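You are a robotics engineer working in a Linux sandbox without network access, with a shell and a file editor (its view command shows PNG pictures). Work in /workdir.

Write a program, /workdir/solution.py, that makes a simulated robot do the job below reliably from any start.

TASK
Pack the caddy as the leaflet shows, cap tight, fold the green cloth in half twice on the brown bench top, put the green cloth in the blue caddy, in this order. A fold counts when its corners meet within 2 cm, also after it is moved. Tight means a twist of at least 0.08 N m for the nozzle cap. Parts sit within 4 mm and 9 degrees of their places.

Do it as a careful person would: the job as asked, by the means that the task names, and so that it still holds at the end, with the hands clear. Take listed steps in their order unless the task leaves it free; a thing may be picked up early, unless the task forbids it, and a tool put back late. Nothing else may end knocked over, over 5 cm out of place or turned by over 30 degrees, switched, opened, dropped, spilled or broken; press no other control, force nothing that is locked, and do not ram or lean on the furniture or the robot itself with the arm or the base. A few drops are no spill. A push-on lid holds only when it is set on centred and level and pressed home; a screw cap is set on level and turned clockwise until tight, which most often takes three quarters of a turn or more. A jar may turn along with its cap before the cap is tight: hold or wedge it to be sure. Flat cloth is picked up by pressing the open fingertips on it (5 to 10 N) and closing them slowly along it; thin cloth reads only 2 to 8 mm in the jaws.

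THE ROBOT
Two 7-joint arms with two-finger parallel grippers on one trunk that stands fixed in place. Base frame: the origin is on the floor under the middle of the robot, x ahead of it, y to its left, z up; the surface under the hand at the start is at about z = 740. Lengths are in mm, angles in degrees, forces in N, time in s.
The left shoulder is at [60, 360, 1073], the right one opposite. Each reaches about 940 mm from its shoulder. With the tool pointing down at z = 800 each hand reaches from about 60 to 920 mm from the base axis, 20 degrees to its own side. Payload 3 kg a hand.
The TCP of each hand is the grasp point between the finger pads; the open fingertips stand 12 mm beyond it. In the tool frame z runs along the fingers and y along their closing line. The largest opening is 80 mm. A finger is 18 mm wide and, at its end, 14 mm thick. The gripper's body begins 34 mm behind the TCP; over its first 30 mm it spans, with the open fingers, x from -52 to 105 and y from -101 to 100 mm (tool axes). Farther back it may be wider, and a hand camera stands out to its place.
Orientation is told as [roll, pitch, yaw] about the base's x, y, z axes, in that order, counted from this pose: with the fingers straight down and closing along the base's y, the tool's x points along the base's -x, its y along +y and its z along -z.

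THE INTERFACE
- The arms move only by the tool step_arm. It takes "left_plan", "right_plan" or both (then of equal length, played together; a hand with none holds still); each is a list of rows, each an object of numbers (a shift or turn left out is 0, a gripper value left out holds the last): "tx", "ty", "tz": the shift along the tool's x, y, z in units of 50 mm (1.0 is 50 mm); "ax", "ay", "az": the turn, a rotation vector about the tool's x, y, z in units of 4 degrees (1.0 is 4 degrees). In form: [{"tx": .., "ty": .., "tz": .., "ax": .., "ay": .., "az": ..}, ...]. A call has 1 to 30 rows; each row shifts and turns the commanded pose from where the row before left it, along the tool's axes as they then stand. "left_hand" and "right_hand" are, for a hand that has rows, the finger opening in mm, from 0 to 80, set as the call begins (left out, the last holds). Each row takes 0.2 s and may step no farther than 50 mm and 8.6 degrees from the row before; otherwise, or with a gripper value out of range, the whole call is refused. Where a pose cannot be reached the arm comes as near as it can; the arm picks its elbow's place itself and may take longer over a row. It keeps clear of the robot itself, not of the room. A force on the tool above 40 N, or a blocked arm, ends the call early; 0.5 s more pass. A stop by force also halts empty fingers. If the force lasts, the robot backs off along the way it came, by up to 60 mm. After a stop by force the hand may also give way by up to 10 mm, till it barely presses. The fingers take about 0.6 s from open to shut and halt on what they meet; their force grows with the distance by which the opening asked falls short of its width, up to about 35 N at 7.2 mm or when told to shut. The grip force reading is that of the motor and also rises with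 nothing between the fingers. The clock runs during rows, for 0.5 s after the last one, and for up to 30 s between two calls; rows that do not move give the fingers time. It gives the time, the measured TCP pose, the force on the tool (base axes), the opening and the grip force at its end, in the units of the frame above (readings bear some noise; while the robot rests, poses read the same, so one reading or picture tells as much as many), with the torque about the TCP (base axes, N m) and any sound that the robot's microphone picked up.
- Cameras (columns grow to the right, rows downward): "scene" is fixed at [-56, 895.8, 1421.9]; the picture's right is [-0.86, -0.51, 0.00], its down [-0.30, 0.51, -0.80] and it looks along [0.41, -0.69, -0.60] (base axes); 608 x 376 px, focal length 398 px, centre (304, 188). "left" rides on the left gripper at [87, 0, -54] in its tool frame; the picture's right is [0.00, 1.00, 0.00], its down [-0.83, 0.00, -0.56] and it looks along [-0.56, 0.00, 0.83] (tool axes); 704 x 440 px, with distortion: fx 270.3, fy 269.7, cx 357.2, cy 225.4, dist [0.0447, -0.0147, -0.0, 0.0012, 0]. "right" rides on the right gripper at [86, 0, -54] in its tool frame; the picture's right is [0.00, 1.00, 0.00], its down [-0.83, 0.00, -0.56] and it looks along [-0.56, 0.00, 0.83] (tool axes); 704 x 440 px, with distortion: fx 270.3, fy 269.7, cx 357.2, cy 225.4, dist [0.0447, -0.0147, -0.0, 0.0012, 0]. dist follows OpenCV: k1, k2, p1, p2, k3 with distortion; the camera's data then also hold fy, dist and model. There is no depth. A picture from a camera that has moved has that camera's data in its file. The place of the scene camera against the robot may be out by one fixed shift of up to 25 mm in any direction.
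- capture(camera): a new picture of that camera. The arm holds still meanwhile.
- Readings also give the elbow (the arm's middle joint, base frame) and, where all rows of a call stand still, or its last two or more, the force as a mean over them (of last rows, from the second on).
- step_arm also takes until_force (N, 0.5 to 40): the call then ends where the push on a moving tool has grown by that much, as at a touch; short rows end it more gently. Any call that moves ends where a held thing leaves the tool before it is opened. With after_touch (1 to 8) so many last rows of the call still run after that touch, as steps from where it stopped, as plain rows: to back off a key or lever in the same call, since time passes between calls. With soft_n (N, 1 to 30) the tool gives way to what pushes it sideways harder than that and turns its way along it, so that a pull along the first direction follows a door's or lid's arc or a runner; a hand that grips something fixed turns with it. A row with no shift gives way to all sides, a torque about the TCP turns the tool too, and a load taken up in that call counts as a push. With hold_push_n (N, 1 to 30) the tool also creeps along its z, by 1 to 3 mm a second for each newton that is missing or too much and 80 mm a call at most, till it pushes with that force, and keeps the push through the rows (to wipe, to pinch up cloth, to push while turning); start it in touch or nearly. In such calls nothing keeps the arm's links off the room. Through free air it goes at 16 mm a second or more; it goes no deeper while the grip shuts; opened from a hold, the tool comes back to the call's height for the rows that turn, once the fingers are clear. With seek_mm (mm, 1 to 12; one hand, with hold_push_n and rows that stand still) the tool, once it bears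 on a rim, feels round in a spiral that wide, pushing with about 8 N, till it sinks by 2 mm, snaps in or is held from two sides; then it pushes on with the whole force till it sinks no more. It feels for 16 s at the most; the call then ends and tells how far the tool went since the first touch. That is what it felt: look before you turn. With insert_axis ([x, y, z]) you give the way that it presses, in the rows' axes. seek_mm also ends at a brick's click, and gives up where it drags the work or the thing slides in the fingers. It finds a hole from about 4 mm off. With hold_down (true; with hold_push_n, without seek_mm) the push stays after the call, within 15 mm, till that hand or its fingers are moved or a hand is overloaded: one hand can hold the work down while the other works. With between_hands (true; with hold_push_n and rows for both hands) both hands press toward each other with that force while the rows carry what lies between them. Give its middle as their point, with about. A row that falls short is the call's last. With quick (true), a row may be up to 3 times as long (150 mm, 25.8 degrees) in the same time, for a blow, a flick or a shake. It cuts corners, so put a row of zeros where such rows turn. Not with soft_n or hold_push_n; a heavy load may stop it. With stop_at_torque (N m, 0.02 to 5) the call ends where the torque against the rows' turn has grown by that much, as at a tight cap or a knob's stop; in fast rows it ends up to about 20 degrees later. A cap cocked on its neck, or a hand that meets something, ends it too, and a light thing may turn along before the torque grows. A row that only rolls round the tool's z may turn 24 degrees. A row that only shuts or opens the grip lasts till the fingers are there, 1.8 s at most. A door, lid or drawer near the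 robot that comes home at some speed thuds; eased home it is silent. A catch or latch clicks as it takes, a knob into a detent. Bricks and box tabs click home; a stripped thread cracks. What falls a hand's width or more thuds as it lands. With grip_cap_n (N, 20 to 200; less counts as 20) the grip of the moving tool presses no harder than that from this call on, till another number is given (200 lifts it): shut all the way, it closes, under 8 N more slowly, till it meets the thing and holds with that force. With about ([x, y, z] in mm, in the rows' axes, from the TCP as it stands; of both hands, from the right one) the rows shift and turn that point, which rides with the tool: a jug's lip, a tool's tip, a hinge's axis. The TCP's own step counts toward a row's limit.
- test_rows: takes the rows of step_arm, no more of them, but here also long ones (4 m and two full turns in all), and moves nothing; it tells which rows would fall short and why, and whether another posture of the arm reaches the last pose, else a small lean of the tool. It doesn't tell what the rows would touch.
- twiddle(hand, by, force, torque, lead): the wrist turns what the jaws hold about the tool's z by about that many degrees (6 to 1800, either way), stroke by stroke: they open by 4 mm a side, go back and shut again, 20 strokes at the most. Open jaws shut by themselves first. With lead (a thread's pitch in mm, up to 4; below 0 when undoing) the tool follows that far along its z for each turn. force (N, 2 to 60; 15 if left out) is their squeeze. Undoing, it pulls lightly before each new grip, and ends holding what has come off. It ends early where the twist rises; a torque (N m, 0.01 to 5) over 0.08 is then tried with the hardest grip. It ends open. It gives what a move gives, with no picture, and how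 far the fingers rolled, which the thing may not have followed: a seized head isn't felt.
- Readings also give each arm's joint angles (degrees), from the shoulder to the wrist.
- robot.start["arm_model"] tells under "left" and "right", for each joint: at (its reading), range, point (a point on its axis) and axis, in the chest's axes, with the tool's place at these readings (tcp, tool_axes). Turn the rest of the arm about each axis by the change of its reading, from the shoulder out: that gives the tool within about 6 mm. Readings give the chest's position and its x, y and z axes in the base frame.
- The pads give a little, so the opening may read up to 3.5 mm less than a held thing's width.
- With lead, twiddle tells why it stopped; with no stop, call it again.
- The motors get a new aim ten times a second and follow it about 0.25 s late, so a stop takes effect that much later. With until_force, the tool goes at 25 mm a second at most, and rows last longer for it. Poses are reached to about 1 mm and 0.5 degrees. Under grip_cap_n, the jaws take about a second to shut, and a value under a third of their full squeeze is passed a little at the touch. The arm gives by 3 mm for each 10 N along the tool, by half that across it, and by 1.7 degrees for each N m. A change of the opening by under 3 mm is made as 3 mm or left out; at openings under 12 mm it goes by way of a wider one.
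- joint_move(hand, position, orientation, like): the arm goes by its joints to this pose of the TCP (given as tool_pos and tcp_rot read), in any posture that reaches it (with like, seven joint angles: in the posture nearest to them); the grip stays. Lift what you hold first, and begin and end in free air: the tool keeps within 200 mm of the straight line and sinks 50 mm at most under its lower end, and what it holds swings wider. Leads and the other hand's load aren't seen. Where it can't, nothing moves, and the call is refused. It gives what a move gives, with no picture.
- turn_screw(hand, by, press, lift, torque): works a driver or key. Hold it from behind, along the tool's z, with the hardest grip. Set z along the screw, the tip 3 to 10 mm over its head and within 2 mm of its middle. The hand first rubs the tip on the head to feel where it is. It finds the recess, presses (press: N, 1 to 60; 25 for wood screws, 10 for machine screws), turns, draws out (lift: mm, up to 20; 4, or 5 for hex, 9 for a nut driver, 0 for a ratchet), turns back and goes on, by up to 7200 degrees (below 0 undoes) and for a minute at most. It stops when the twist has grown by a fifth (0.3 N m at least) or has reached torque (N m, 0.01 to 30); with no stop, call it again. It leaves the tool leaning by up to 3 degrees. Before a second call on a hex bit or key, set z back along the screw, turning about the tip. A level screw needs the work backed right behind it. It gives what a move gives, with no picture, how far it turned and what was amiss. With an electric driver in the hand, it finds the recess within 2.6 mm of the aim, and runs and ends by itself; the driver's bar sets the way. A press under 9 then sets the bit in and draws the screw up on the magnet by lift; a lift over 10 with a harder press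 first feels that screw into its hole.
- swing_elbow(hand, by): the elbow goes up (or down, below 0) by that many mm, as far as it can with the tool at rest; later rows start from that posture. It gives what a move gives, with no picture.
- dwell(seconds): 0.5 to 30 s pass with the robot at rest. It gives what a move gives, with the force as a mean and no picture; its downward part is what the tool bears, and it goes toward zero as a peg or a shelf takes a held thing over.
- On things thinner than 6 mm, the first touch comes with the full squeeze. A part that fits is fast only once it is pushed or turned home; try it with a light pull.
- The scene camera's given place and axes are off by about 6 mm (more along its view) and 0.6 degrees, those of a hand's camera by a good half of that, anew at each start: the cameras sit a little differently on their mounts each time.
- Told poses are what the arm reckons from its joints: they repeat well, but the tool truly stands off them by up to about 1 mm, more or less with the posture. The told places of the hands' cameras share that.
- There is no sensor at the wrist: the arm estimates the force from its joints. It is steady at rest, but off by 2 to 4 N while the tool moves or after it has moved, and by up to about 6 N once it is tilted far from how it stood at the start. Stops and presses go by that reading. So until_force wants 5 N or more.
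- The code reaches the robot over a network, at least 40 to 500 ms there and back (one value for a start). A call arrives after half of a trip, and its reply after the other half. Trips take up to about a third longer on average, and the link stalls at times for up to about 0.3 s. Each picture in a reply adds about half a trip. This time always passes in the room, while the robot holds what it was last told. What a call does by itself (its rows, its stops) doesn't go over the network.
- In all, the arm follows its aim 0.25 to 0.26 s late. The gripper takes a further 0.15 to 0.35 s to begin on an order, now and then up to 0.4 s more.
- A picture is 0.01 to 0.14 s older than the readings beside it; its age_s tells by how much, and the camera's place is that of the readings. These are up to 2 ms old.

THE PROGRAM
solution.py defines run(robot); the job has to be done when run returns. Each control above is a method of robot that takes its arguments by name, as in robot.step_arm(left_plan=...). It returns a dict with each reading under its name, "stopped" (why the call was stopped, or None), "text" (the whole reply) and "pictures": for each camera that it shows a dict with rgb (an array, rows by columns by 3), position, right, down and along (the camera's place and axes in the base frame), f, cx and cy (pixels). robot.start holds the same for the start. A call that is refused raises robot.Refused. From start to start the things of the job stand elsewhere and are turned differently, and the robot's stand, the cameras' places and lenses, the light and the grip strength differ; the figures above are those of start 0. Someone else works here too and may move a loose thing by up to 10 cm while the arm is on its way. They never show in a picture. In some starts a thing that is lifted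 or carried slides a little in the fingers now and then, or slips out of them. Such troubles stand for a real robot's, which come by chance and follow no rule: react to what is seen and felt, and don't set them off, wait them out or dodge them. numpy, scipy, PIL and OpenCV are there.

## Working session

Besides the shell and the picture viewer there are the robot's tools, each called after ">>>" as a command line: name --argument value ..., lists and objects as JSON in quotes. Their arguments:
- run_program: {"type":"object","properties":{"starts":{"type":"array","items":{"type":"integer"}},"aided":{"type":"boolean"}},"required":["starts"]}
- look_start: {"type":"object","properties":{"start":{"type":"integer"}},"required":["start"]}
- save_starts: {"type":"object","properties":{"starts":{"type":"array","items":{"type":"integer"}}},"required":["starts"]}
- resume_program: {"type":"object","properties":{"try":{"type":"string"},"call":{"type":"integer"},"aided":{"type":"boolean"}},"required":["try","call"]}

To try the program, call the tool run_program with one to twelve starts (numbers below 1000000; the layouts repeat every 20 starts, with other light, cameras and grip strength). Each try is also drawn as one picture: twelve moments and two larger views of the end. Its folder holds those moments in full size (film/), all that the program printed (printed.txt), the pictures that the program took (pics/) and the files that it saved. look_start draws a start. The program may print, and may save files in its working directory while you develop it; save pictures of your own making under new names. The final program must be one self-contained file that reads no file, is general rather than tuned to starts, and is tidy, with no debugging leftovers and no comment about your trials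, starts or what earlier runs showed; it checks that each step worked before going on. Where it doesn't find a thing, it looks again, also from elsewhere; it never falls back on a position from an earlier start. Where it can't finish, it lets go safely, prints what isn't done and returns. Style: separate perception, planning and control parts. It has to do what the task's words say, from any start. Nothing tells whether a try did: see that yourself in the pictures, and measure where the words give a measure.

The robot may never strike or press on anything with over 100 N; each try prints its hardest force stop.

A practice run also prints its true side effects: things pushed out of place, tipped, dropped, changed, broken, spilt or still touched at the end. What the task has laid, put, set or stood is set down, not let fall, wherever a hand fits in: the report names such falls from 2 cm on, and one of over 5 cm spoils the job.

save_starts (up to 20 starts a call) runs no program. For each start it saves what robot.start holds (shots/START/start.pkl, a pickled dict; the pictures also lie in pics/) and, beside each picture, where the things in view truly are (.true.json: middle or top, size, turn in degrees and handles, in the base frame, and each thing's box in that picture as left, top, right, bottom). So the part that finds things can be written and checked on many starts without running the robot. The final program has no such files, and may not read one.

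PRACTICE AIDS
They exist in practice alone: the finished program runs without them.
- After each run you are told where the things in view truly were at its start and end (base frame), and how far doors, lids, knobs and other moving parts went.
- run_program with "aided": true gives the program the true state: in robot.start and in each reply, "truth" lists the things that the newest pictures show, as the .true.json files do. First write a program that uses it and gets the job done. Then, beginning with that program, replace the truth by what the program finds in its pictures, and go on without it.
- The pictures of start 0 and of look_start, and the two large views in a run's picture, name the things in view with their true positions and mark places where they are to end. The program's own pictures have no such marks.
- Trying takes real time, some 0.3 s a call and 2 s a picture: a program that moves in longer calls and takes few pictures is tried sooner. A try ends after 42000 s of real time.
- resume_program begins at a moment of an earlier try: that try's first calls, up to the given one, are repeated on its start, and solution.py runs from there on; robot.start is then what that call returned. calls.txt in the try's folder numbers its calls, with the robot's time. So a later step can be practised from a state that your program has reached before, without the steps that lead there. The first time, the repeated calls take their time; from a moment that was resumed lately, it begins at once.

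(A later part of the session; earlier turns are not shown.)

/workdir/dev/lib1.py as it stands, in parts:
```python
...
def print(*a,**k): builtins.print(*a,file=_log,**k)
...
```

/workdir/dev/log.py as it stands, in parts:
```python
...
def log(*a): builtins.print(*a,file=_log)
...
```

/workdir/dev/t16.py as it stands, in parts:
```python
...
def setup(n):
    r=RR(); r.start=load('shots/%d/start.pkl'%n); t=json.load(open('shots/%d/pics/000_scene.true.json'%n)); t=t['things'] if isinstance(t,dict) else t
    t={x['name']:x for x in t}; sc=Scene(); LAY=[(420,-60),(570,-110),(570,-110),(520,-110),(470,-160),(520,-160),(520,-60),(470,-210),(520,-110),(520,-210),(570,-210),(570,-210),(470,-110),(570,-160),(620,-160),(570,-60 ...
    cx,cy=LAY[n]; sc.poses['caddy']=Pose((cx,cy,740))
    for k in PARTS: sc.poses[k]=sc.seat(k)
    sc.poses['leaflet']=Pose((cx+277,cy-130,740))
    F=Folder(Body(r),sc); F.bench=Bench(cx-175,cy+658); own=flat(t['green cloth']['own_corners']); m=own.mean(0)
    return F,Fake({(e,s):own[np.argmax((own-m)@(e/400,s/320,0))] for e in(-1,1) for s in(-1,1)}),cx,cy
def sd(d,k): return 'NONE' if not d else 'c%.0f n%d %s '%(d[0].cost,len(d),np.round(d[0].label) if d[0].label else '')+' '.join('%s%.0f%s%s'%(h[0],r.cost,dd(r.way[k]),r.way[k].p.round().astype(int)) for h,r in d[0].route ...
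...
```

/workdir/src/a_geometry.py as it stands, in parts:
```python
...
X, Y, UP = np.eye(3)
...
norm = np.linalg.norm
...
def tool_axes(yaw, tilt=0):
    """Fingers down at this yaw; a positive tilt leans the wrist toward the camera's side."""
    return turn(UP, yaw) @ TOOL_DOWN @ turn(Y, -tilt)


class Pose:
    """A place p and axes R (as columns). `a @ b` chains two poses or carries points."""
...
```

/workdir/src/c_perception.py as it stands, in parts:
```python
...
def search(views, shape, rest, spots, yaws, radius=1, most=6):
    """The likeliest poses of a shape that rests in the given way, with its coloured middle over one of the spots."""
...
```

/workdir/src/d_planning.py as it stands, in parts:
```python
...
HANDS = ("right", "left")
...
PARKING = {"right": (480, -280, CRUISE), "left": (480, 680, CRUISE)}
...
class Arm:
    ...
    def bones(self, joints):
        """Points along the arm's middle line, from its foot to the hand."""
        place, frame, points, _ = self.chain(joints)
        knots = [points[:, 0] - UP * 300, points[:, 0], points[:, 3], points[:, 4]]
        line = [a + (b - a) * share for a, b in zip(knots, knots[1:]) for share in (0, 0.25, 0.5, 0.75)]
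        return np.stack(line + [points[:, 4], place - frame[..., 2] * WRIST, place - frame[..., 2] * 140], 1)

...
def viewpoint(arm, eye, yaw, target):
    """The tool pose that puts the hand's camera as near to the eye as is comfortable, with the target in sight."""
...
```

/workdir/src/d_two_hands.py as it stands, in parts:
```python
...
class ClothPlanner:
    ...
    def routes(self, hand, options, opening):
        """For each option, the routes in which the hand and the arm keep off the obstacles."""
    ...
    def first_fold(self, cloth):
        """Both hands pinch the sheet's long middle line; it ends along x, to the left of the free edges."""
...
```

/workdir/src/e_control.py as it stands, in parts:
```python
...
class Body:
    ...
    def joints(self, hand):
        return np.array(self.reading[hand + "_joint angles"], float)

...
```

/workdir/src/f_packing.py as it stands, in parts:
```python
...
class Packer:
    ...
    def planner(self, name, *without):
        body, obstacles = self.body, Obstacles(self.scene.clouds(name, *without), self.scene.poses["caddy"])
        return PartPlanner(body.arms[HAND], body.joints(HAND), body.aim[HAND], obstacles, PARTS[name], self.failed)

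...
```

```bash
cd /workdir; cat > dev/t33.py <<'E'
import sys
sys.argv=sys.argv[:1]+sys.argv[1:]
A=sys.argv[1:]; sys.argv=sys.argv[:1]
exec(open('/workdir/dev/t16.py').read())
def gaps(d):
    r,l=d.routes['right'],d.routes['left']; D=norm(r.bones[:,:,None]-l.bones[:,None],axis=3)
    return ' '.join('%d(%d,%d)'%(x.min(),*np.unravel_index(x.argmin(),x.shape)) for x in D)
for n in map(int,A):
    F,c,cx,cy=setup(n); b=F.body
    for h in HANDS:
        pose=Pose(PARKING[h],tool_axes(0)) if h=='right' else viewpoint(b.arms[h],c.centre+UP*1210+Y*35,-90,c.centre+UP*740)
        r=b.arms[h].routes([[pose]],b.joints(h),b.aim[h],by_rows_only=True)[0][0]; b.reading[h+'_joint angles']=r.joints; b.aim[h]=pose
    d=F.planner().first_fold(c)
    print(n,c.centre)
    for x in d[:int(os.environ.get('K',2))]: print('  ',sd([x],2),x.routes['left'].joints.round(),x.routes['left'].by_rows,x.routes['right'].joints.round(),x.routes['right'].by_rows,'\n      ',gaps(x))
E
K=8 OMP_NUM_THREADS=1 python3 dev/t33.py 0; K=1 OMP_NUM_THREADS=1 python3 dev/t33.py 1 2 4 6 12 13 14 15 8
```

```text
0 [480.25 327.     0.  ]
   c21 n1  r4(-7,0)[300 350 765] l5(172,0)[660 304 765] [ -53.   42.   65.  112.  -46.   57. -153.] False [ 53.  49.  28.  72. -23.  64.  89.] True 
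       168(13,10) 188(13,6) 213(13,10) 164(13,10) 254(13,10) 249(13,10) 239(13,10) 229(13,10) 226(13,10) 219(13,10) 204(13,6)
   c23 n1  r4(-7,0)[300 350 765] l0(-7,0)[660 304 765] [ 12.  20.  -7. 115.   3.  44.  -4.] True [ 53.  49.  28.  72. -23.  64.  89.] True 
       155(13,10) 183(13,10) 210(13,10) 151(13,10) 172(13,10) 172(13,10) 183(13,10) 196(13,10) 203(13,10) 194(13,10) 165(13,10)
   c23 n1  r4(-7,0)[300 350 765] l0(-7,0)[660 304 765] [ 12.  20.  -7. 115.   3.  44.  -4.] True [ 53.  49.  28.  72. -23.  64.  89.] True 
       155(13,10) 183(13,10) 210(13,10) 151(13,10) 179(13,10) 179(13,10) 190(13,10) 204(13,10) 211(13,10) 201(13,10) 171(13,10)
   c23 n1  r4(-7,0)[300 350 765] l0(-7,0)[660 304 765] [ 12.  20.  -7. 115.   3.  44.  -4.] True [ 53.  49.  28.  72. -23.  64.  89.] True 
       155(13,10) 183(13,10) 210(13,10) 151(13,10) 165(13,10) 167(13,10) 181(13,10) 196(13,10) 204(13,10) 195(13,10) 165(13,10)
   c23 n1  r4(-7,0)[300 350 765] l1(172,0)[660 304 765] [  15.   21.  -10.  115.    5.   45. -185.] True [ 53.  49.  28.  72. -23.  64.  89.] True 
       156(13,10) 184(13,10) 211(13,10) 152(13,10) 169(13,10) 170(13,10) 181(13,10) 195(13,10) 203(13,10) 194(13,10) 164(13,10)
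   c24 n1  r4(-7,0)[300 350 765] l1(172,0)[660 304 765] [  15.   21.  -10.  115.    5.   45. -185.] True [ 53.  49.  28.  72. -23.  64.  89.] True 
       156(13,10) 184(13,10) 211(13,10) 152(13,10) 176(13,10) 177(13,10) 189(13,10) 203(13,10) 211(13,10) 201(13,10) 171(13,10)
   c24 n1  r4(-7,0)[300 350 765] l2(172,0)[660 304 765] [  15.   21.  -10.  115.    5.   45. -185.] True [ 53.  49.  28.  72. -23.  64.  89.] True 
       156(13,10) 184(13,10) 211(13,10) 152(13,10) 163(13,10) 165(13,10) 180(13,10) 196(13,10) 205(13,10) 195(13,10) 164(13,10)
   c24 n1  r7(-7,0)[300 350 765] l5(172,0)[660 304 765] [ -53.   42.   65.  112.  -46.   57. -153.] False [ 58.  48.  20.  72. -16.  63.  86.] False 
       168(13,10) 188(13,6) 213(13,10) 164(13,10) 254(13,10) 249(13,10) 239(13,10) 229(13,10) 226(13,10) 219(13,10) 204(13,6)
1 [630.5 310.    0. ]
   c31 n1  r8(3,28)[449 299 765] l3(-176,-15)[812 321 765] [  -7.   39.   12.   89.  -14.   38. -165.] True [ 46.  45.  24.  81. -54.  53.  90.] True 
       152(13,9) 183(13,9) 210(13,9) 149(13,9) 193(13,9) 192(13,9) 199(13,9) 206(13,9) 209(13,9) 200(13,9) 173(13,9)
2 [636.   287.75   0.  ]
   c41 n1  r9(-4,28)[455 303 765] l9(175,-15)[817 272 765] [ -24.   49.   40.   85.  -41.   45. -157.] False [ 49.  48.  22.  75. -51.  59.  95.] True 
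       146(13,9) 173(13,9) 196(13,9) 143(13,9) 226(13,9) 224(13,9) 220(13,9) 216(13,9) 214(13,9) 207(13,9) 190(13,9)
4 [553.25 248.25   0.  ]
   c23 n1  r4(-8,15)[374 274 765] l5(-8,0)[733 222 765] [-21.  41.  40.  92. -30.  58.  20.] False [ 45.  39.  27.  90. -38.  56.  96.] True 
       163(13,7) 192(13,6) 223(13,6) 160(13,9) 281(13,10) 279(13,10) 272(13,6) 256(13,5) 251(13,5) 239(13,5) 223(13,6)
6 [567. 368.   0.]
   c57 n1  r34(172,-28)[387 391 765] l2(172,-15)[747 345 765] [ -10.   29.   12.  108.   -7.   30. -182.] True [ 72.  64.   0.  44. -30.  70. -91.] False 
       151(12,6) 183(12,6) 223(13,6) 147(12,6) 203(13,9) 206(13,9) 204(13,6) 214(13,6) 223(13,6) 207(13,6) 170(13,6)
12 [533. 329.   0.]
   c28 n1  r8(-7,15)[353 353 765] l0(-7,0)[713 305 765] [ 13.  29.  -9. 102.   6.  49.  -6.] True [ 53.  53.  28.  67. -40.  67.  95.] True 
       150(13,6) 178(13,6) 217(13,6) 149(13,6) 191(13,9) 194(13,9) 205(13,6) 210(13,6) 218(13,6) 202(13,6) 167(13,6)
13 [684.5 230.5   0. ]
   c36 n1  r6(0,28)[503 233 765] l14(179,-28)[866 228 765] [ -19.   56.   40.   76.  -57.   37. -141.] False [ 41.  39.  20.  90. -51.  47.  90.] True 
       160(13,9) 173(13,9) 182(13,9) 159(13,9) 241(14,10) 240(13,10) 234(13,10) 227(13,10) 224(13,10) 220(13,10) 211(13,9)
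14 [664.   201.75   0.  ]
   c28 n1  r6(174,-28)[483 220 765] l18(174,-28)[845 184 765] [ -30.   68.   65.   79.  -83.   50. -136.] False [ 58.  35.   0.  95. -38.  43. -90.] False 
       183(13,9) 190(13,9) 193(13,9) 182(13,9) 233(14,10) 238(14,10) 238(14,10) 227(13,10) 221(13,9) 221(13,10) 221(14,10)
15 [618. 322.   0.]
   c38 n1  r12(-7,28)[438 347 765] l3(-7,15)[798 297 765] [ 6. 36. -1. 93.  2. 35. -5.] True [ 55.  57.  21.  59. -49.  67.  95.] True 
       145(13,9) 180(13,9) 208(12,9) 142(13,9) 157(13,9) 162(13,9) 182(13,9) 198(13,9) 205(13,9) 195(13,9) 161(13,9)
8 [586.75 298.25   0.  ]
   c20 n1  r8(-178,-28)[405 294 765] l6(-178,-15)[768 302 765] [ -30.   40.   40.   99.  -41.   39. -149.] False [ 51.  41.  20.  87. -51.  52. -85.] False 
       181(13,6) 203(13,6) 237(13,6) 180(13,6) 276(13,10) 274(13,10) 251(13,6) 241(13,5) 235(13,2) 227(13,5) 204(13,6)
```

```bash
cd /workdir; cat dev/stl.sh; bash dev/stl.sh 052 | cut -c1-200; bash dev/stl.sh 053| cut -c1-200; bash dev/stl.sh 054| cut -c1-200; cat dev/t29.py; python3 dev/t29.py 053 | cut -c1-220;  python3 dev/t29.py 054| cut -c1-220
```

```text
#!/bin/bash
# stl.sh RUN : corner offsets at: landing, after fold 2, at the clamp, before release, end
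for d in /workdir/runs/$1*; do python3 - $d <<'P'
import sys,re
L=open(sys.argv[1]+'/log.txt').read().split('\n'); S=[l for l in L if l.startswith('ST ')]
def last(tag,k=-1):
    s=[l for l in S if l.split()[1]==tag]
    return re.sub(r'\s+','',s[k].split('] ',1)[1].rsplit(' ',1)[0])[1:-1]+' '+s[k].split()[-1] if s else '-'
def l1(tag,k): 
    s=[l for l in S if l.split()[1]==tag]; return [int(v) for v in re.findall(r'-?\d+',s[k].split('L1')[1])[:2]] if s else [0,0]
a,b=l1('step>fold_strip',0),l1('step>fold_strip',-1)
f2=[l for l in L if l.startswith('second_fold')]; lean=re.findall(r',-(\d+)\)',f2[-1]) if f2 else ''
print(sys.argv[1].split('start')[1],*lean,'drag',b[0]-a[0],b[1]-a[1],'F2',last('step>fold_strip'),'| CL',last('clamp>grip'),'w',*[re.search(r'\[(.*?)\]',l).group(1).replace(', ','/') for l in L if l.startswith('clamp w')],'| END',last('stow>play'),'sh',sum(l.startswith('shoves') for l in L))
P
done
640 drag 0 0 F2 [6,-1,2],[-5,0,3],[-9,5,6] 16.6 | CL - w 2.0/2.6 | END - sh 4
642 drag 25 -6 F2 [7,0,2],[-10,2,5],[6,5,10] 17.4 | CL [-7,-1,2],[8,-2,7],[-7,-2,2] 15.8 w 2.6/2.6 4.1/3.8 | END [-1,0,2],[27,-1,9],[4,0,7] 28.9 sh 3
644 drag 31 1 F2 [7,1,1],[-27,1,7],[-12,-3,3] 34.5 | CL - w 2.7/2.7 | END - sh 4
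645 drag 32 -7 F2 [4,-3,2],[-11,-5,3],[-16,0,5] 20.4 | CL [5,-2,30],[-7,14,38],[-3,13,38] 41.1 w 2.6/2.6 3.8/3.8 | END - sh 3
646 drag 30 -1 F2 [7,0,2],[1,-3,3],[2,4,5] 7.3 | CL [-6,0,1],[0,5,4],[-1,2,4] 8.4 w 2.8/2.8 4.3/4.3 | END [-1,0,2],[9,8,3],[13,6,5] 15.5 sh 4
647 drag 22 -8 F2 [6,-3,2],[-29,7,7],[-7,2,3] 36.7 | CL [0,12,4],[-2,16,8],[-18,13,6] 23.0 w 2.4/2.4 5.2/3.8 | END [1,8,6],[25,9,17],[13,6,28] 31.5 sh 6
651 drag 30 -6 F2 [7,0,2],[-3,3,12],[-26,0,5] 33.1 | CL [-22,12,7],[-13,15,7],[6,19,8] 28.9 w 2.8/2.4 5.9/4.5 | END [-8,6,0],[3,10,10],[17,13,9] 27.5 sh 4
652 drag 33 -4 F2 [7,-3,2],[-4,3,16],[-3,-3,3] 18.8 | CL [-7,14,5],[2,16,8],[2,19,8] 20.7 w 2.7/2.4 3.6/4.2 | END [0,3,2],[18,5,6],[14,7,1] 19.6 sh 5
654 drag 33 9 F2 [7,0,2],[-2,-7,3],[-6,1,5] 13.4 | CL [-7,0,1],[2,6,3],[2,-1,2] 11.0 w 2.6/2.6 3.7/4.4 | END [9,4,2],[23,9,3],[30,9,5] 31.7 sh 3
656 drag 18 -3 F2 [4,-3,2],[-16,-3,7],[-10,-5,6] 20.6 | CL - w 2.7/2.7 | END - sh 6
657 drag 29 -10 F2 [7,0,2],[-8,1,3],[-19,2,11] 27.6 | CL [-11,8,4],[3,13,6],[12,14,7] 24.0 w 2.7/2.4 5.8/4.1 | END [-2,4,8],[5,3,8],[9,1,15] 17.5 sh 4
658 drag 38 8 F2 [6,0,2],[-14,-5,11],[-22,-3,13] 30.2 | CL - w 2.6/2.6 | END - sh 4
660 drag 0 0 F2 [8,-2,2],[-2,8,7],[11,-1,8] 15.8 | CL [-6,2,-2],[-6,2,11],[-12,4,-2] 14.5 w 2.6/2.6 | END - sh 6
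661 drag 0 0 F2 [7,0,2],[3,1,8],[7,-6,3] 9.7 | CL [-6,0,1],[-4,1,3],[-6,7,5] 10.5 w 2.8/2.7 4.2/4.3 | END [0,0,2],[7,2,8],[3,5,4] 10.8 sh 3
663 drag 0 0 F2 [4,-5,2],[-2,-5,7],[3,-12,3] 12.7 | CL [-5,5,3],[0,6,5],[-4,12,6] 14.0 w 3.1/2.8 4.7/4.3 | END [0,1,1],[10,10,6],[4,10,4] 15.4 sh 5
664 drag 0 0 F2 [7,1,1],[16,-4,3],[16,0,5] 16.8 | CL [-7,0,0],[-16,5,4],[-17,3,4] 17.7 w 2.6/2.6 4.1/4.1 | END [-4,-2,1],[-10,1,3],[-8,0,5] 10.5 sh 3
665 drag 0 1 F2 [10,1,0],[18,3,3],[16,8,5] 18.6 | CL [-10,-1,1],[-17,-3,2],[-16,-7,1] 17.5 w 2.7/2.5 4.0/4.2 | END [-4,-3,1],[-5,-6,4],[-2,-5,6] 8.8 sh 2
666 drag 0 0 F2 [6,0,2],[0,-7,3],[-4,-3,5] 10.9 | CL [-5,2,2],[1,10,6],[4,8,6] 11.7 w 2.7/2.6 4.4/4.2 | END [0,3,2],[5,9,4],[12,11,5] 17.0 sh 6
667 drag 0 0 F2 [7,-3,2],[20,14,3],[17,16,5] 24.6 | CL [-7,2,2],[-21,-14,-3],[-17,-14,-2] 25.4 w 2.7/2.5 3.4/3.8 | END [-2,-1,2],[-7,-21,2],[-4,-24,6] 25.1 sh 3
669 drag 0 0 F2 [7,1,1],[15,7,6],[10,14,9] 19.4 | CL [-7,0,1],[-17,-6,0],[-12,-12,-1] 18.0 w 2.6/2.6 4.0/4.3 | END [-2,-1,1],[-4,-11,8],[3,-16,10] 19.1 sh 2
670 drag 0 0 F2 [6,1,1],[13,-4,3],[13,3,5] 14.2 | CL [-6,1,1],[-13,5,4],[-14,0,4] 14.6 w 2.7/2.3 4.1/4.1 | END [-2,1,2],[-1,9,3],[2,8,5] 9.6 sh 2
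672 drag 0 0 F2 [9,0,1],[18,5,4],[15,11,5] 19.3 | CL [-9,1,1],[-18,-4,0],[-16,-9,0] 18.4 w 2.8/2.5 4.1/4.1 | END [-6,0,2],[-10,-5,4],[-7,-6,5] 11.9 sh 3
674 drag 0 0 F2 [6,1,1],[8,5,3],[8,13,5] 16.1 | CL [-7,0,2],[-9,-4,1],[-10,-10,0] 14.1 w 2.9/2.7 4.1/4.5 | END [-2,-2,1],[1,-9,3],[6,-9,6] 12.4 sh 3
675 drag 0 0 F2 [6,0,2],[-5,-3,10],[1,-12,4] 13.9 | CL [-6,3,2],[4,13,6],[-1,19,6] 19.9 w 2.6/2.4 4.6/4.1 | END [-12,10,11],[-31,36,12],[-22,21,-1] 49.0 sh 4
680 drag 0 0 F2 - | CL - w | END - sh 0
682 drag 0 0 F2 [7,2,1],[7,-2,3],[6,5,5] 9.3 | CL [-8,-1,1],[-8,3,3],[-8,-3,2] 9.1 w 2.6/2.6 4.2/4.4 | END [0,-2,2],[4,-1,4],[8,-1,5] 9.5 sh 4
683 drag 0 0 F2 [4,-2,2],[10,7,8],[-50,1,7] 60.3 | CL [1,5,2],[-34,2,1],[28,4,12] 63.0 w 2.6/2.5 4.3/4.8 | END [10,9,2],[-7,-6,3],[54,8,14] 63.5 sh 5
685 drag 0 0 F2 [6,1,2],[4,-5,4],[4,-2,6] 7.5 | CL [-5,0,1],[-3,6,4],[-4,5,4] 7.8 w 2.6/2.6 4.1/4.2 | END [0,0,2],[8,3,5],[21,8,5] 23.0 sh 3
686 drag 0 0 F2 - | CL - w | END - sh 0
687 drag 0 0 F2 [6,-1,2],[21,16,1],[17,15,5] 26.4 | CL [-6,3,2],[-21,-14,-3],[-20,-12,-2] 25.4 w 2.6/2.6 3.6/4.0 | END [1,1,2],[-7,-15,3],[1,-10,5] 17.9 sh 4
688 drag 0 0 F2 [5,-1,2],[8,-4,3],[-66,-4,9] 74.2 | CL [-6,6,3],[-20,6,5],[44,19,6] 65.3 w 2.6/2.5 4.7/3.4 | END - sh 4
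693 drag 0 0 F2 [6,-1,2],[10,2,4],[9,9,11] 16.8 | CL [-7,1,1],[-12,-2,1],[-11,-8,0] 13.6 w 3.0/2.6 4.4/4.4 | END [-1,-1,1],[0,-5,5],[5,-5,7] 9.9 sh 3
695 drag 0 0 F2 - | CL [-17,2,2],[33,9,3],[83,-30,-3] 105.1 w 1.9/2.6 2.6/3.5 | END - sh 5
697 drag 0 0 F2 [6,0,2],[12,1,3],[14,5,5] 15.7 | CL [-7,0,2],[-13,-1,3],[-15,-5,2] 15.9 w 2.6/2.6 4.2/4.5 | END [-2,-3,1],[-3,-4,4],[-2,-3,6] 7.0 sh 3
698 drag 0 0 F2 [5,-4,2],[0,-11,3],[-4,-5,5] 11.4 | CL [-6,4,2],[-1,11,5],[3,6,4] 12.1 w 2.6/2.6 4.0/4.0 | END [-4,0,2],[0,4,4],[17,6,5] 22.0 sh 4
699 drag 0 0 F2 [5,0,2],[11,4,3],[13,10,5] 17.1 | CL [-6,3,3],[-13,-1,2],[-15,-6,2] 16.3 w 2.7/2.7 4.6/4.6 | END [-2,-1,1],[-4,-10,3],[-2,-10,5] 11.4 sh 3
# fold 2 error budget
import sys,re,glob,numpy as np,ast
np.set_printoptions(precision=0,suppress=True,linewidth=220)
def nums(s): return [float(x) for x in re.findall(r'-?\d+\.?\d*',s)]
for run in sys.argv[1:]:
  for d in sorted(glob.glob('/workdir/runs/%s_*'%run)):
    L=open(d+'/log.txt').read().split('\n'); k=[i for i,l in enumerate(L) if l.startswith('ST fold_strip>grip')]
    if not k: continue
    k=k[0]; S=[l for l in L[:k+3] if l.startswith('ST ')][-3:]
    def own(l):
        v=np.array(nums(l.split('L1')[1])[:12]).reshape(4,3); v[1:]+=v[0]; return v
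    b,c,e=[own(l) for l in S]
    tr=np.array(nums(re.search(r' r \[(.*?)\]',L[k-3]).group(1))); tl=np.array(nums(re.search(r' l \[(.*?)\]',L[k-3]).group(1)))
    fc=[l for l in L if l.startswith('far_corners')][0]; f=np.array(nums(fc.split('own')[0])).reshape(2,3)
    ic=[i for i,l in enumerate(L) if l.startswith('clamp w')][0]; cl=np.array(nums(L[ic].split('own')[1])[:12]).reshape(4,3); tc=np.array(nums(re.search(r' r \[(.*?)\]',L[ic-1]).group(1))); tcl=np.array(nums(re.search(r' l \[(.*?)\]',L[ic-1]).group(1)))
    pre=[l for l in L[:ic] if l.startswith('find_cloth')][-1]; po=np.array(nums(pre.split('own')[1])[:12]).reshape(4,3); er=pre.split('err')[1].split('own')[0]
    near=np.argsort(po[:,0])[:2]
    print(d[-3:],'pre y',po[near,1]-tc[1],'z',po[near,2]-740,'post y',cl[near,1]-tc[1],'x',cl[near,0]-tc[0],'span %.0f'%(tcl[1]-tc[1]),'| far-L1',(f[0]-b[0])[:2],'hd %.0f'%(np.degrees(np.arctan2(*(f[1]-f[0])[[1,0]]))-90),'tcp-L1',(tr-b[0])[:2],'hem',(b[2:]-tr).ravel(),'| end-tcp',(e[2:]-tr)[:,:2].ravel(),'end',(e[1:]-e[0])[:,:2].ravel())
660 pre y [-17. -10.] z [-16. -30.] post y [-16.   6.] x [ 1. 13.] span 125 | far-L1 [12. -7.] hd -4 tcp-L1 [-25.  12.] hem [ -7.   0. -11.  -1. -16.   2.] | end-tcp [ 23.  -4.  36. -14.] end [ 8. -2. -2.  8. 11. -1.]
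661 pre y [-13. -17.] z [-24. -12.] post y [ -6. -16.] x [-9. -8.] span 121 | far-L1 [ 8. -3.] hd -3 tcp-L1 [-42.  19.] hem [  6.   1.  12.   8. -10.  14.] | end-tcp [ 45. -18.  49. -25.] end [ 7.  0.  3.  1.  7. -6.]
663 pre y [-13. -18.] z [-21. -14.] post y [ -6. -16.] x [-6. -7.] span 120 | far-L1 [ 4. -8.] hd -3 tcp-L1 [-44.  11.] hem [  5.  -2.  10.   6. -14.  11.] | end-tcp [ 42. -16.  47. -23.] end [  4.  -5.  -2.  -5.   3. -1
664 pre y [-12. -19.] z [-15.  -6.] post y [ 6. -4.] x [-26. -22.] span 121 | far-L1 [ 8. -3.] hd -1 tcp-L1 [-38.  16.] hem [ 9.  4. 18.  8. 16. 20.] | end-tcp [ 54. -20.  54. -16.] end [ 7.  1. 16. -4. 16.  0.]
665 pre y [-14. -18.] z [-17. -10.] post y [ -6. -12.] x [-16. -12.] span 122 | far-L1 [12.  1.] hd -4 tcp-L1 [-34.  21.] hem [ 6. -8. 12.  8.  0. 17.] | end-tcp [ 52. -17.  50. -12.] end [10.  1. 18.  3. 16.  8.]
666 pre y [-17. -20.] z [-19. -11.] post y [-11. -16.] x [-14.  -8.] span 122 | far-L1 [ 7. -2.] hd -2 tcp-L1 [-42.  17.] hem [  6. -13.  10.   9.  -5.  16.] | end-tcp [ 42. -24.  38. -20.] end [ 6.  0.  0. -7. -4. -3.]
667 pre y [-14. -18.] z [-17. -11.] post y [ -4. -11.] x [-11. -10.] span 124 | far-L1 [10. -6.] hd -5 tcp-L1 [-35.  16.] hem [ 4. -7.  9.  5.  2. 11.] | end-tcp [55. -2. 52. -0.] end [ 7. -3. 20. 14. 17. 16.]
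669 pre y [-14. -20.] z [-24. -12.] post y [ -8. -17.] x [-7. -6.] span 121 | far-L1 [ 8. -4.] hd -2 tcp-L1 [-39.  18.] hem [  4. -15.  10.   4.  -4.  10.] | end-tcp [ 54. -11.  49.  -4.] end [ 7.  1. 15.  7. 10. 14.]
670 pre y [-16. -20.] z [-16.  -9.] post y [ -6. -13.] x [-21. -15.] span 122 | far-L1 [ 8. -1.] hd -4 tcp-L1 [-38.  20.] hem [ 7. -7. 14. 10.  3. 19.] | end-tcp [ 51. -24.  51. -17.] end [ 6.  1. 13. -4. 13.  3.]
672 pre y [-10. -14.] z [-20. -11.] post y [ -4. -10.] x [-8. -8.] span 128 | far-L1 [13. -4.] hd -5 tcp-L1 [-31.  16.] hem [ 4. -9.  9.  4.  0. 10.] | end-tcp [ 49. -11.  46.  -5.] end [ 9.  0. 18.  5. 15. 11.]
674 pre y [-13. -18.] z [-17. -10.] post y [ -5. -12.] x [-11.  -6.] span 121 | far-L1 [ 7. -1.] hd -3 tcp-L1 [-41.  18.] hem [  6. -10.   9.   7.   0.  13.] | end-tcp [ 49. -13.  49.  -5.] end [ 6.  1.  8.  5.  8. 13.]
675 pre y [-19. -14.] z [-13. -26.] post y [-18.  -1.] x [-11.  -3.] span 122 | far-L1 [ 8. -3.] hd -2 tcp-L1 [-38.  16.] hem [  2.   1.   4.   4. -14.  15.] | end-tcp [ 33. -19.  39. -28.] end [  6.   0.  -5.  -3.   1. 
682 pre y [-11. -17.] z [-19. -11.] post y [ -6. -15.] x [-12.  -7.] span 122 | far-L1 [ 9. -1.] hd -2 tcp-L1 [-38.  23.] hem [  6. -13.  10.   8.  -1.  14.] | end-tcp [ 45. -25.  44. -18.] end [ 7.  2.  7. -2.  6.  5.]
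683 pre y [-14. -18.] z [-13.  -6.] post y [ -9. -14.] x [-14.  -8.] span 123 | far-L1 [ 6. -5.] hd -3 tcp-L1 [-41.  17.] hem [  4. -12.  10.   7.  -3.  16.] | end-tcp [ 51. -10.  -9. -16.] end [  4.  -2.  10.   7. -50. 
685 pre y [-15. -19.] z [-11.  -4.] post y [-12. -16.] x [-10.  -4.] span 121 | far-L1 [ 7. -2.] hd -3 tcp-L1 [-40.  23.] hem [  4. -14.   8.   8.  -6.  14.] | end-tcp [ 44. -28.  44. -25.] end [ 6.  1.  4. -5.  4. -2.]
687 pre y [-13. -17.] z [-14.  -7.] post y [ -9. -14.] x [-5.  1.] span 124 | far-L1 [ 8. -3.] hd -5 tcp-L1 [-36.  22.] hem [  1. -15.   3.   3.  -6.   8.] | end-tcp [57. -6. 53. -7.] end [ 6. -1. 21. 16. 17. 15.]
688 pre y [-14. -17.] z [-13.  -6.] post y [-11. -15.] x [-10.  -4.] span 122 | far-L1 [ 7. -5.] hd -3 tcp-L1 [-41.  22.] hem [  4. -14.   7.   6.  -6.  13.] | end-tcp [ 49. -26. -25. -26.] end [  5.  -1.   8.  -4. -66. 
693 pre y [-15. -18.] z [-20. -11.] post y [ -8. -14.] x [-14. -11.] span 121 | far-L1 [ 9. -5.] hd -3 tcp-L1 [-39.  21.] hem [  6. -11.  12.   8.  -2.  16.] | end-tcp [ 49. -19.  48. -12.] end [ 6. -1. 10.  2.  9.  9.]
697 pre y [-15. -19.] z [-14.  -7.] post y [-11. -16.] x [-12.  -6.] span 122 | far-L1 [ 8. -2.] hd -2 tcp-L1 [-40.  23.] hem [  5. -15.   8.   8.  -6.  14.] | end-tcp [ 52. -22.  54. -18.] end [ 6.  0. 12.  1. 14.  5.]
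698 pre y [-14. -18.] z [-17. -10.] post y [ -8. -14.] x [-8. -4.] span 122 | far-L1 [ 9. -8.] hd -4 tcp-L1 [-36.  16.] hem [  3. -13.   7.   5.  -3.  11.] | end-tcp [ 36. -27.  32. -21.] end [  5.  -4.   0. -11.  -4.  -
699 pre y [-14. -18.] z [-13.  -7.] post y [-10. -15.] x [-14.  -8.] span 123 | far-L1 [ 8. -5.] hd -3 tcp-L1 [-39.  19.] hem [  4. -12.   9.   7.  -3.  15.] | end-tcp [ 50. -15.  52.  -9.] end [ 5.  0. 11.  4. 13. 10.]
```

```bash
cd /workdir; for d in runs/053* runs/054*; do echo -n "${d: -3} "; grep "^second_fold" $d/log.txt | tail -1 | cut -c13-120 | tr '\n' ' '; grep -B1 "^ST step>fold_strip" $d/log.txt | grep step_ | head -1 | sed 's/F\[[^]]*\]//g; s/q\[[^]]*\]//g' | cut -c28-170; done
```

```text
660 _strip  r [553.8, 291.5, 788.9] [-44.7, 47.9, -129.7]  w2.4  l [559.5, 406.9, 787.9] [36.8, 38.6, 111.1]  w2.6  
661 _strip  r [620.3, 138.6, 785.8] [-37.3, 38.9, -118.4]  w2.7  l [635.5, 248.5, 787.6] [37.9, 38.5, 113.3]  w2.7  
663 _strip  r [643.6, 140.0, 785.7] [-44.6, 48.3, -129.4]  w2.8  l [662.4, 251.8, 790.8] [36.4, 38.6, 111.8]  w2.8  
664 _strip  r [584.6, 236.7, 786.5] [-44.2, 47.7, -126.1]  w2.6  l [595.8, 347.6, 785.2] [32.8, 29.4, 107.0]  w2.6  
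665 _strip  r [625.5, 124.6, 784.4] [-44.0, 48.0, -129.6]  w2.7  l [643.0, 236.8, 790.3] [36.5, 39.1, 111.1]  w2.5  
666 _strip  r [609.3, 196.9, 785.7] [-44.6, 47.8, -128.5]  w2.7  l [623.1, 309.4, 790.2] [36.6, 38.5, 112.3]  w2.6  
667 _strip  r [591.3, 229.4, 787.4] [-44.9, 47.9, -131.8]  w2.5  l [612.0, 339.5, 790.4] [30.2, 22.1, 97.1]  w2.5  
669 _strip  r [644.8, 139.7, 792.5] [-44.6, 48.2, -127.6]  w2.6  l [658.5, 250.7, 790.7] [36.5, 38.4, 113.1]  w2.6  
670 _strip  r [658.9, 88.9, 786.3] [-44.2, 47.6, -130.1]  w2.5  l [675.6, 203.8, 786.9] [37.0, 38.6, 111.3]  w2.3  
672 _strip  r [595.8, 224.8, 786.3] [-43.6, 47.9, -129.6]  w2.8  l [612.0, 342.0, 788.6] [36.4, 38.5, 110.3]  w2.5  
674 _strip  r [673.3, 93.0, 786.0] [-44.6, 48.0, -128.8]  w2.7  l [687.5, 207.0, 791.1] [36.6, 38.5, 112.2]  w2.6  
675 _strip  r [625.0, 195.8, 788.2] [-44.1, 47.7, -128.5]  w2.6  l [639.1, 308.4, 788.1] [36.8, 38.8, 112.4]  w2.4  
680 682 ld_strip  r [624.6, 148.6, 789.3] [-44.5, 48.0, -128.6]  w2.6  l [639.4, 257.2, 789.7] [36.2, 38.6, 112.0]  w2.6  
683 ld_strip  r [648.9, 139.7, 789.3] [-43.7, 47.8, -128.7]  w2.6  l [663.4, 250.1, 789.0] [36.8, 38.6, 111.9]  w2.5  
685 ld_strip  r [647.5, 128.3, 792.3] [-43.8, 48.2, -128.2]  w2.6  l [662.5, 235.6, 789.9] [36.7, 38.6, 112.1]  w2.6  
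686 687 ld_strip  r [597.7, 247.0, 789.8] [-43.6, 47.8, -130.0]  w2.6  l [612.7, 350.5, 788.4] [30.3, 21.8, 97.6]  w2.6  
688 ld_strip  r [646.7, 141.5, 789.9] [-43.9, 48.0, -128.4]  w2.6  l [663.2, 248.3, 790.1] [36.2, 38.5, 111.3]  w2.5  
693 ld_strip  r [658.7, 100.7, 788.5] [-44.6, 47.6, -128.8]  w3.0  l [675.3, 206.9, 789.2] [36.7, 38.1, 111.9]  w2.6  
695 697 ld_strip  r [646.1, 132.6, 790.6] [-43.8, 48.3, -127.8]  w2.6  l [661.7, 241.1, 789.6] [36.5, 38.5, 112.3]  w2.6  
698 ld_strip  r [598.1, 238.2, 789.7] [-44.4, 47.8, -129.7]  w2.6  l [612.3, 345.5, 789.4] [36.6, 38.4, 110.8]  w2.6  
699 ld_strip  r [648.6, 137.2, 788.0] [-43.6, 47.9, -128.4]  w2.7  l [664.6, 247.3, 791.1] [36.1, 38.8, 111.3]  w2.7  
```

```bash
cd /workdir; cat > dev/t34.py <<'E'
# fold 2 release: hem relative to the right tcp at landing, after opening, at the end
import sys,re,glob,numpy as np
np.set_printoptions(precision=0,suppress=True,linewidth=220)
def nums(s): return [float(x) for x in re.findall(r'-?\d+\.?\d*',s)]
for run in sys.argv[1:]:
  for d in sorted(glob.glob('/workdir/runs/%s_*'%run)):
    L=open(d+'/log.txt').read().split('\n'); k=[i for i,l in enumerate(L) if l.startswith('ST fold_strip>grip')]
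    if not k: continue
    k=k[0]; S=[l for l in L[:k+3] if l.startswith('ST ')][-3:]
    def own(l):
        v=np.array(nums(l.split('L1')[1])[:12]).reshape(4,3); v[1:]+=v[0]; return v
    tr=np.array(nums(re.search(r' r \[(.*?)\]',L[k-3]).group(1)))
    print(d[-3:],'z%.0f'%(tr[2]-740),' | '.join(' '.join(str((p-tr).round().astype(int).tolist()).replace(' ','') for p in own(l)[2:]) for l in S),'L1',(own(S[2])[0]-own(S[0])[0])[:2])
E
python3 dev/t34.py 053 054; sed -n 1,60p dev/c2.py; cat dev/c3.py | head -60
```

```text
660 z49 [-7,0,-11] [-1,-16,2] | [7,12,-15] [3,-4,-20] | [23,-4,-41] [36,-14,-40] L1 [0. 0.]
661 z46 [6,1,12] [8,-10,14] | [-5,-8,9] [-5,-20,1] | [45,-18,-37] [49,-25,-42] L1 [0. 0.]
663 z46 [5,-2,10] [6,-14,11] | [-4,-5,7] [-4,-15,2] | [42,-16,-38] [47,-23,-42] L1 [0. 0.]
664 z46 [9,4,18] [8,16,20] | [0,0,16] [-5,11,24] | [54,-20,-42] [54,-16,-40] L1 [0. 0.]
665 z44 [6,-8,12] [8,0,17] | [-2,-8,10] [0,0,17] | [52,-17,-40] [50,-12,-38] L1 [0. 1.]
666 z46 [6,-13,10] [9,-5,16] | [-3,-14,3] [-6,-9,7] | [42,-24,-42] [38,-20,-40] L1 [0. 0.]
667 z47 [4,-7,9] [5,2,11] | [-3,3,-2] [-5,1,7] | [55,-2,-43] [52,0,-41] L1 [0. 0.]
669 z52 [4,-15,10] [4,-4,10] | [6,-12,-22] [1,-4,-24] | [54,-11,-46] [49,-4,-42] L1 [0. 0.]
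670 z46 [7,-7,14] [10,3,19] | [0,-10,12] [-2,0,21] | [51,-24,-42] [51,-17,-40] L1 [0. 0.]
672 z46 [4,-9,9] [4,0,10] | [-6,-6,-1] [-6,2,6] | [49,-11,-41] [46,-5,-40] L1 [0. 0.]
674 z46 [6,-10,9] [7,0,13] | [-6,-8,-2] [-5,1,7] | [49,-13,-42] [49,-5,-40] L1 [0. 0.]
675 z48 [2,1,4] [4,-14,15] | [-5,-3,5] [2,-13,9] | [33,-19,-37] [39,-28,-43] L1 [0. 0.]
682 z49 [6,-13,10] [8,-1,14] | [-3,-15,1] [-9,-7,2] | [45,-25,-45] [44,-18,-43] L1 [0. 0.]
683 z49 [4,-12,10] [7,-3,16] | [4,-1,-20] [-22,-13,-40] | [51,-10,-40] [-9,-16,-41] L1 [0. 0.]
685 z52 [4,-14,8] [8,-6,14] | [44,-28,-48] [44,-25,-46] | [44,-28,-47] [44,-25,-45] L1 [0. 0.]
687 z50 [1,-15,3] [3,-6,8] | [4,-11,-22] [9,-9,-1] | [57,-6,-48] [53,-7,-44] L1 [0. 0.]
688 z50 [4,-14,7] [6,-6,13] | [-3,-18,-12] [-27,-24,-40] | [49,-26,-46] [-25,-26,-40] L1 [0. 0.]
693 z48 [6,-11,12] [8,-2,16] | [-3,-11,4] [-4,-1,12] | [49,-19,-44] [48,-12,-36] L1 [0. 0.]
697 z51 [5,-15,8] [8,-6,14] | [0,-15,-18] [-16,-22,-38] | [52,-22,-47] [54,-18,-45] L1 [0. 0.]
698 z50 [3,-13,7] [5,-3,11] | [-2,-17,-7] [-3,-14,-8] | [36,-27,-46] [32,-21,-44] L1 [0. 0.]
699 z48 [4,-12,9] [7,-3,15] | [-4,-13,-8] [-10,-4,3] | [50,-15,-44] [52,-9,-42] L1 [0. 0.]
# 2D model of the doubled strip: two chains of 15 links, batch of B variants
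import numpy as np, cv2
L0=400/15; N=16; RAD=1.0; G=9810.; DT=4e-4
SA=np.r_[0:15,16:31]; SB=SA+1
EXC=(np.arange(32)[:,None]==SA[None])|(np.arange(32)[:,None]==SB[None])
class Sim:
    def __init__(s,P,kb,muf,muc,quad=True,damp=3.):
        s.P=P.astype(float).copy(); s.V=np.zeros_like(s.P); s.B=len(P); f=lambda v:np.broadcast_to(np.asarray(v,float),(s.B,)).copy()
        s.kb,s.muf,s.muc,s.damp=f(kb),f(muf),f(muc),damp; s.quad=quad
        s.m=np.ones(32); s.m[[0,15,16,31]]=.5
        s.T=np.zeros((s.B,32,30)); s.Tf=np.zeros((s.B,32)); s.n=0; s.edge=-1e9
        s.hold=None; s.caps=np.zeros((s.B,0,2,2)); s.cr=np.zeros(0); s.capv=np.zeros((s.B,0,2)); s.mu_cap=np.zeros(0); s.shots=[]
    def pairs(s):
        P=s.P; A=P[:,SA]; E=P[:,SB]-A; D=P[:,:,None]-A[:,None]
        t=np.clip((D*E[:,None]).sum(-1)/L0**2,0,1); d=np.linalg.norm(D-t[...,None]*E[:,None],axis=-1)
        s.pb,s.pn,s.ps=np.nonzero((d<7)&~EXC); s.ia=s.pb*32+SA[s.ps]; s.ib=s.ia+1; s.i=s.pb*32+s.pn; s.it=s.i*30+s.ps
    def step(s):
        if s.n%15==0: s.pairs()
        s.n+=1; B=s.B; Z=(s.P[...,0]+1j*s.P[...,1]); W=(s.V[...,0]+1j*s.V[...,1])
        F=-1j*G*s.m-s.damp*W*s.m
        z=Z.reshape(B,2,16); w=W.reshape(B,2,16); f=F.reshape(B,2,16)
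        e=np.diff(z); l=np.abs(e); u=e/l; t=(4e5*(l-L0)+150*(np.diff(w)*u.conj()).real)*u; f[...,:-1]+=t; f[...,1:]-=t
        if s.quad: c=np.diff(e)*s.kb[:,None,None]+np.diff(w,2)*s.kb[:,None,None]*.02; f[...,:-2]-=c; f[...,1:-1]+=2*c; f[...,2:]-=c
        else:
            th=np.angle(u[...,1:]*u[...,:-1].conj()); om=(np.diff(w)*u.conj()).imag/L0; tq=(th+.02*np.diff(om))*s.kb[:,None,None]*L0
            a=1j*u[...,:-1]*tq; b=1j*u[...,1:]*tq; f[...,:-2]-=a; f[...,1:-1]+=a+b; f[...,2:]-=b
        # floor
        pen=(RAD-Z.imag)*(Z.real>s.edge)*((Z.imag>-4)|(Z.real>s.edge+30)); Nn=np.maximum(2e5*pen-150*W.imag*(pen>0),0)*(pen>0); lim=Nn*s.muf[:,None]
        s.Tf=np.clip(s.Tf+W.real*DT*1e5,-lim,lim); F+=1j*Nn-np.clip(s.Tf+100*W.real,-lim,lim)
        # self contact
        z=Z.ravel(); w=W.ravel(); A=z[s.ia]; E=z[s.ib]-A; D=z[s.i]-A; t=np.clip((D*E.conj()).real/np.abs(E)**2,0,1); D=D-t*E; d=np.abs(D)+1e-9; n=D/d
        rv=(w[s.i]-w[s.ia]*(1-t)-w[s.ib]*t)*n.conj(); pen=2*RAD-d; Nn=np.maximum(1e5*pen-60*rv.real,0)*(pen>0); lim=Nn*s.muc[s.pb]
        T=s.T.ravel(); tt=np.clip(T[s.it]+rv.imag*DT*5e4,-lim,lim); T[s.it]=tt; c=(Nn-1j*np.clip(tt+40*rv.imag,-lim,lim))*n
        idx=np.r_[s.i,s.ia,s.ib]; val=np.r_[c,-c*(1-t),-c*t]; F+=(np.bincount(idx,val.real,B*32)+1j*np.bincount(idx,val.imag,B*32)).reshape(B,32)
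        # capsules (walls, fingers)
        if len(s.cr):
            C=s.caps[...,0]+1j*s.caps[...,1]; CV=(s.capv[...,0]+1j*s.capv[...,1])[...,None]; r=s.cr[None,:,None]+RAD; mu=s.mu_cap[None,:,None]
            def force(D,rel):
                d=np.abs(D)+1e-9; n=D/d; pen=r-d; rv=rel*n.conj(); Nn=np.maximum(1e5*pen-60*rv.real,0)*(pen>0); return (Nn-1j*np.clip(250*rv.imag,-mu*Nn,mu*Nn))*n
            A=C[:,:,0,None]; E=C[:,:,1,None]-A; D=Z[:,None]-A; t=np.clip((D*E.conj()).real/np.abs(E)**2,0,1); F+=force(D-t*E,W[:,None]-CV).sum(1)
            a=Z[:,None,SA]; E=Z[:,None,SB]-a; t=np.clip(((A-a)*E.conj()).real/np.abs(E)**2,0,1); c=force(a+t*E-A,W[:,None,SA]*(1-t)+W[:,None,SB]*t-CV)
            F[:,SA]+=(c*(1-t)).sum(1); F[:,SB]+=(c*t).sum(1)
        W=W+F/s.m*DT; Zn=Z+W*DT
        if s.hold is not None:
            ids,loc=s.hold; g=s.tcp[:,None]+loc*s.dirn[:,None]; W[:,ids]=(g-Z[:,ids])/DT; Zn[:,ids]=g
        s.P=np.stack([Zn.real,Zn.imag],-1); s.V=np.stack([W.real,W.imag],-1)
    def go(s,x,z,ang,dur,opening=None):
        """ang: direction of the hem (deg, 90 = up)"""
        f=lambda v:np.broadcast_to(np.asarray(v,float),(s.B,)); p1=f(x)+1j*f(z); a1=f(ang); p0,a0=s.tcp.copy(),s.ang.copy(); n=int(dur/DT); o0=getattr(s,'op',4.)
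        for k in range(1,n+1):
            old=s.tcp; s.tcp=p0+(p1-p0)*k/n; s.ang=a0+(a1-a0)*k/n; s.dirn=np.exp(1j*np.radians(s.ang))
            if opening is not None: s.op=o0+(opening-o0)*k/n
            if s.hold is None and s.fingers:
                for j,sg in enumerate((-1,1)):
                    a=s.tcp+s.dirn*(-8+1j*sg*(s.op/2+7)); b=a+s.dirn*60; v=(s.tcp-old)/DT
                    s.caps[:,-2+j]=np.stack([np.c_[a.real,a.imag],np.c_[b.real,b.imag]],1); s.capv[:,-2+j]=np.c_[v.real,v.imag]
            s.step()
        s.shots.append((s.P.copy(),s.caps.copy(),s.cr.copy()))
    fingers=False
    def add(s,a,b,r,mu):
import sys,time; sys.path.insert(0,'/workdir/dev'); from c2 import *
np.set_printoptions(precision=0,suppress=True,linewidth=200)
def trial(name,path,flip=False,B=40,d4=(-6,8),wipe=None,edge=-1e9,draw=None,op=18,speed=100,seed=1):
    """always drawn as laid toward -x; flip reverses the layer order"""
    r=np.random.default_rng(seed); kb=np.exp(r.uniform(np.log(100),np.log(450),B)); muf=r.uniform(.2,.45,B); muc=r.uniform(.4,.9,B)
    d=r.uniform(*d4,B); offs=np.c_[0*d,r.normal(6,1,B),d+r.normal(8,3,B),d]; o=offs[:,::-1] if flip else offs; o=o-o.mean(1,keepdims=True)+r.uniform(-3,6,(B,1))
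    x,z,a=path[0][:3]; s=hanging(o,x,z,kb,muf,muc,quad=False); s.edge=edge; s.add((129,32),(129,0),4,.4); s.add((-129,32),(-129,0),4,.4)
    if a: s.go(x,z,90+a,1.)
    for p in path[1:]:
        dur=p[3] if len(p)>3 else max(np.hypot(p[0]-x,p[1]-z)/speed,abs(p[2]-a)/40,.2); x,z,a=p[:3]; s.go(x,z,90+a,dur)
    s.go(x,z,90+a,.3); s.shots.pop()
    s.release(8); s.go(x,z,90+a,.4,op); X,Z=x,z
    for dx,dz,t in wipe or ((12,10,5),(42,16,10),(46,40,10),(0,135,0)):
        s.go(x-dx,z+dz,90+t,max(np.hypot(x-dx-X,z+dz-Z)/(60 if dz<100 else 200),.2)); X,Z=x-dx,z+dz
    c=s.P[:,[0,16,31,15]]; e=-c[...,0]; sh=(e-e[:,:1]-o+o[:,:1])[:,1:]; sp=np.linalg.norm(c[:,:,None]-c[:,None],axis=-1).max((1,2))
    print('%-14s'%name,'shift med',np.median(sh,0),'p10',np.percentile(sh,10,0),'p90',np.percentile(sh,90,0),'spread med %.0f ok %.2f'%(np.median(sp),(sp<18.5).mean()),'hem %.0f crease %.0f top %.0f'%(-np.median(e.max(1)),np.median(s.P[...,0].max(1)),np.median(s.P[...,1].max(1))),flush=True)
    if draw: s.draw(draw[0],ks=draw[1],k=.8,z1=130,x0=-150,x1=200)
    return s,sp
OLD=[(106,211,0),(103,178,0),(45,120,0),(-25,64,0),(-60,36,0)]
TIP=[(82,230,60),(82,200,60),(80,165,60),(30,112,45),(-28,64,12),(-60,36,0)]
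def fold2(name,path,B=48,wipe=None,draw=None,op=18,speed=100,seed=1,err=3,shift=0,show=True):
    """path: (x of TCP + hem - L1, z, tip); laid toward +x. L1 at x=100"""
    r=np.random.default_rng(seed); kb=np.exp(r.uniform(np.log(100),np.log(450),B)); muf=r.uniform(.2,.45,B); muc=r.uniform(.4,.9,B)
    hem=r.uniform(9,19,B); h3=hem-r.normal(3.5,1,B); P=np.zeros((B,32,2)); X0=-160+r.normal(0,err,B)+shift
    # start: the clamp high above, the cloth hanging from it
    for b in range(B):
        for c in range(2):
            pts=np.array([[100+6*c,1+2*c],[-108+2*c,1+2*c],[-95+2*c,80],[-82+2*c,160],[-82+2*c,300]]); L=np.r_[0,np.cumsum(np.linalg.norm(np.diff(pts,axis=0),axis=1))]
            P[b,16*c:16*c+16]=np.c_[np.interp(np.arange(16)*L0,L,pts[:,0]),np.interp(np.arange(16)*L0,L,pts[:,1])]
    s=Sim(P,kb,muf,muc,quad=False); s.tcp=np.full(B,-81.)+1j*(P[:,15,1]-hem); s.ang=np.full(B,90.); ids=[15,14,31,30]
    l0=(P[:,ids,1]-s.tcp.imag[:,None]); l1=np.c_[hem,hem-L0,h3,h3-L0]; lat=np.array([1,1,-1,-1])*1j; d=s.damp; s.damp=20
    for k in range(1,11): s.hold=(ids,l0+(l1-l0)*k/10+lat); s.go(-81,s.tcp.imag,90,.03)
    s.damp=d; s.go(-70-hem,168,90,.6); s.shots=s.shots[-1:]; e=r.normal(0,err,B)+shift; L1=s.P[:,0,0].copy(); x,z,a=-170,168,0
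    for p in path:
        dur=p[3] if len(p)>3 else max(np.hypot(p[0]-x,p[1]-z)/speed,abs(p[2]-a)/40,.2); x,z,a=p[:3]; s.go(L1+x-hem+e,z,90-a,dur)
    s.go(L1+x-hem+e,z,90-a,.3); s.shots.pop(); s.release(6); s.go(L1+x-hem+e,z,90-a,.4,op); X,Z=x,z
    for dx,dz,t in wipe or ((12,10,5),(42,16,10),(46,40,10),(0,135,0)):
        s.go(L1+x-hem+e+dx,z+dz,90-t,max(np.hypot(x+dx-X,z+dz-Z)/(60 if dz<100 else 200),.2)); X,Z=x+dx,z+dz
    c=s.P[:,[0,16,31,15]]; d=c[:,1:,0]-c[:,:1,0]; sp=np.linalg.norm(c[:,:,None]-c[:,None],axis=-1).max((1,2))
    print('%-14s'%name,'d med',np.median(d,0),'p10',np.percentile(d,10,0),'p90',np.percentile(d,90,0),'spread med %.0f ok %.2f'%(np.median(sp),(sp<18.5).mean()),'drag %.0f top %.0f z4 %.0f'%(np.median(c[:,0,0]-L1),np.median(s.P[...,1].max(1)),np.median(c[:,3,1])),flush=True)
    if draw: s.draw(draw[0],ks=draw[1],k=.85,z1=110,x0=-140,x1=190)
    return s,d
```

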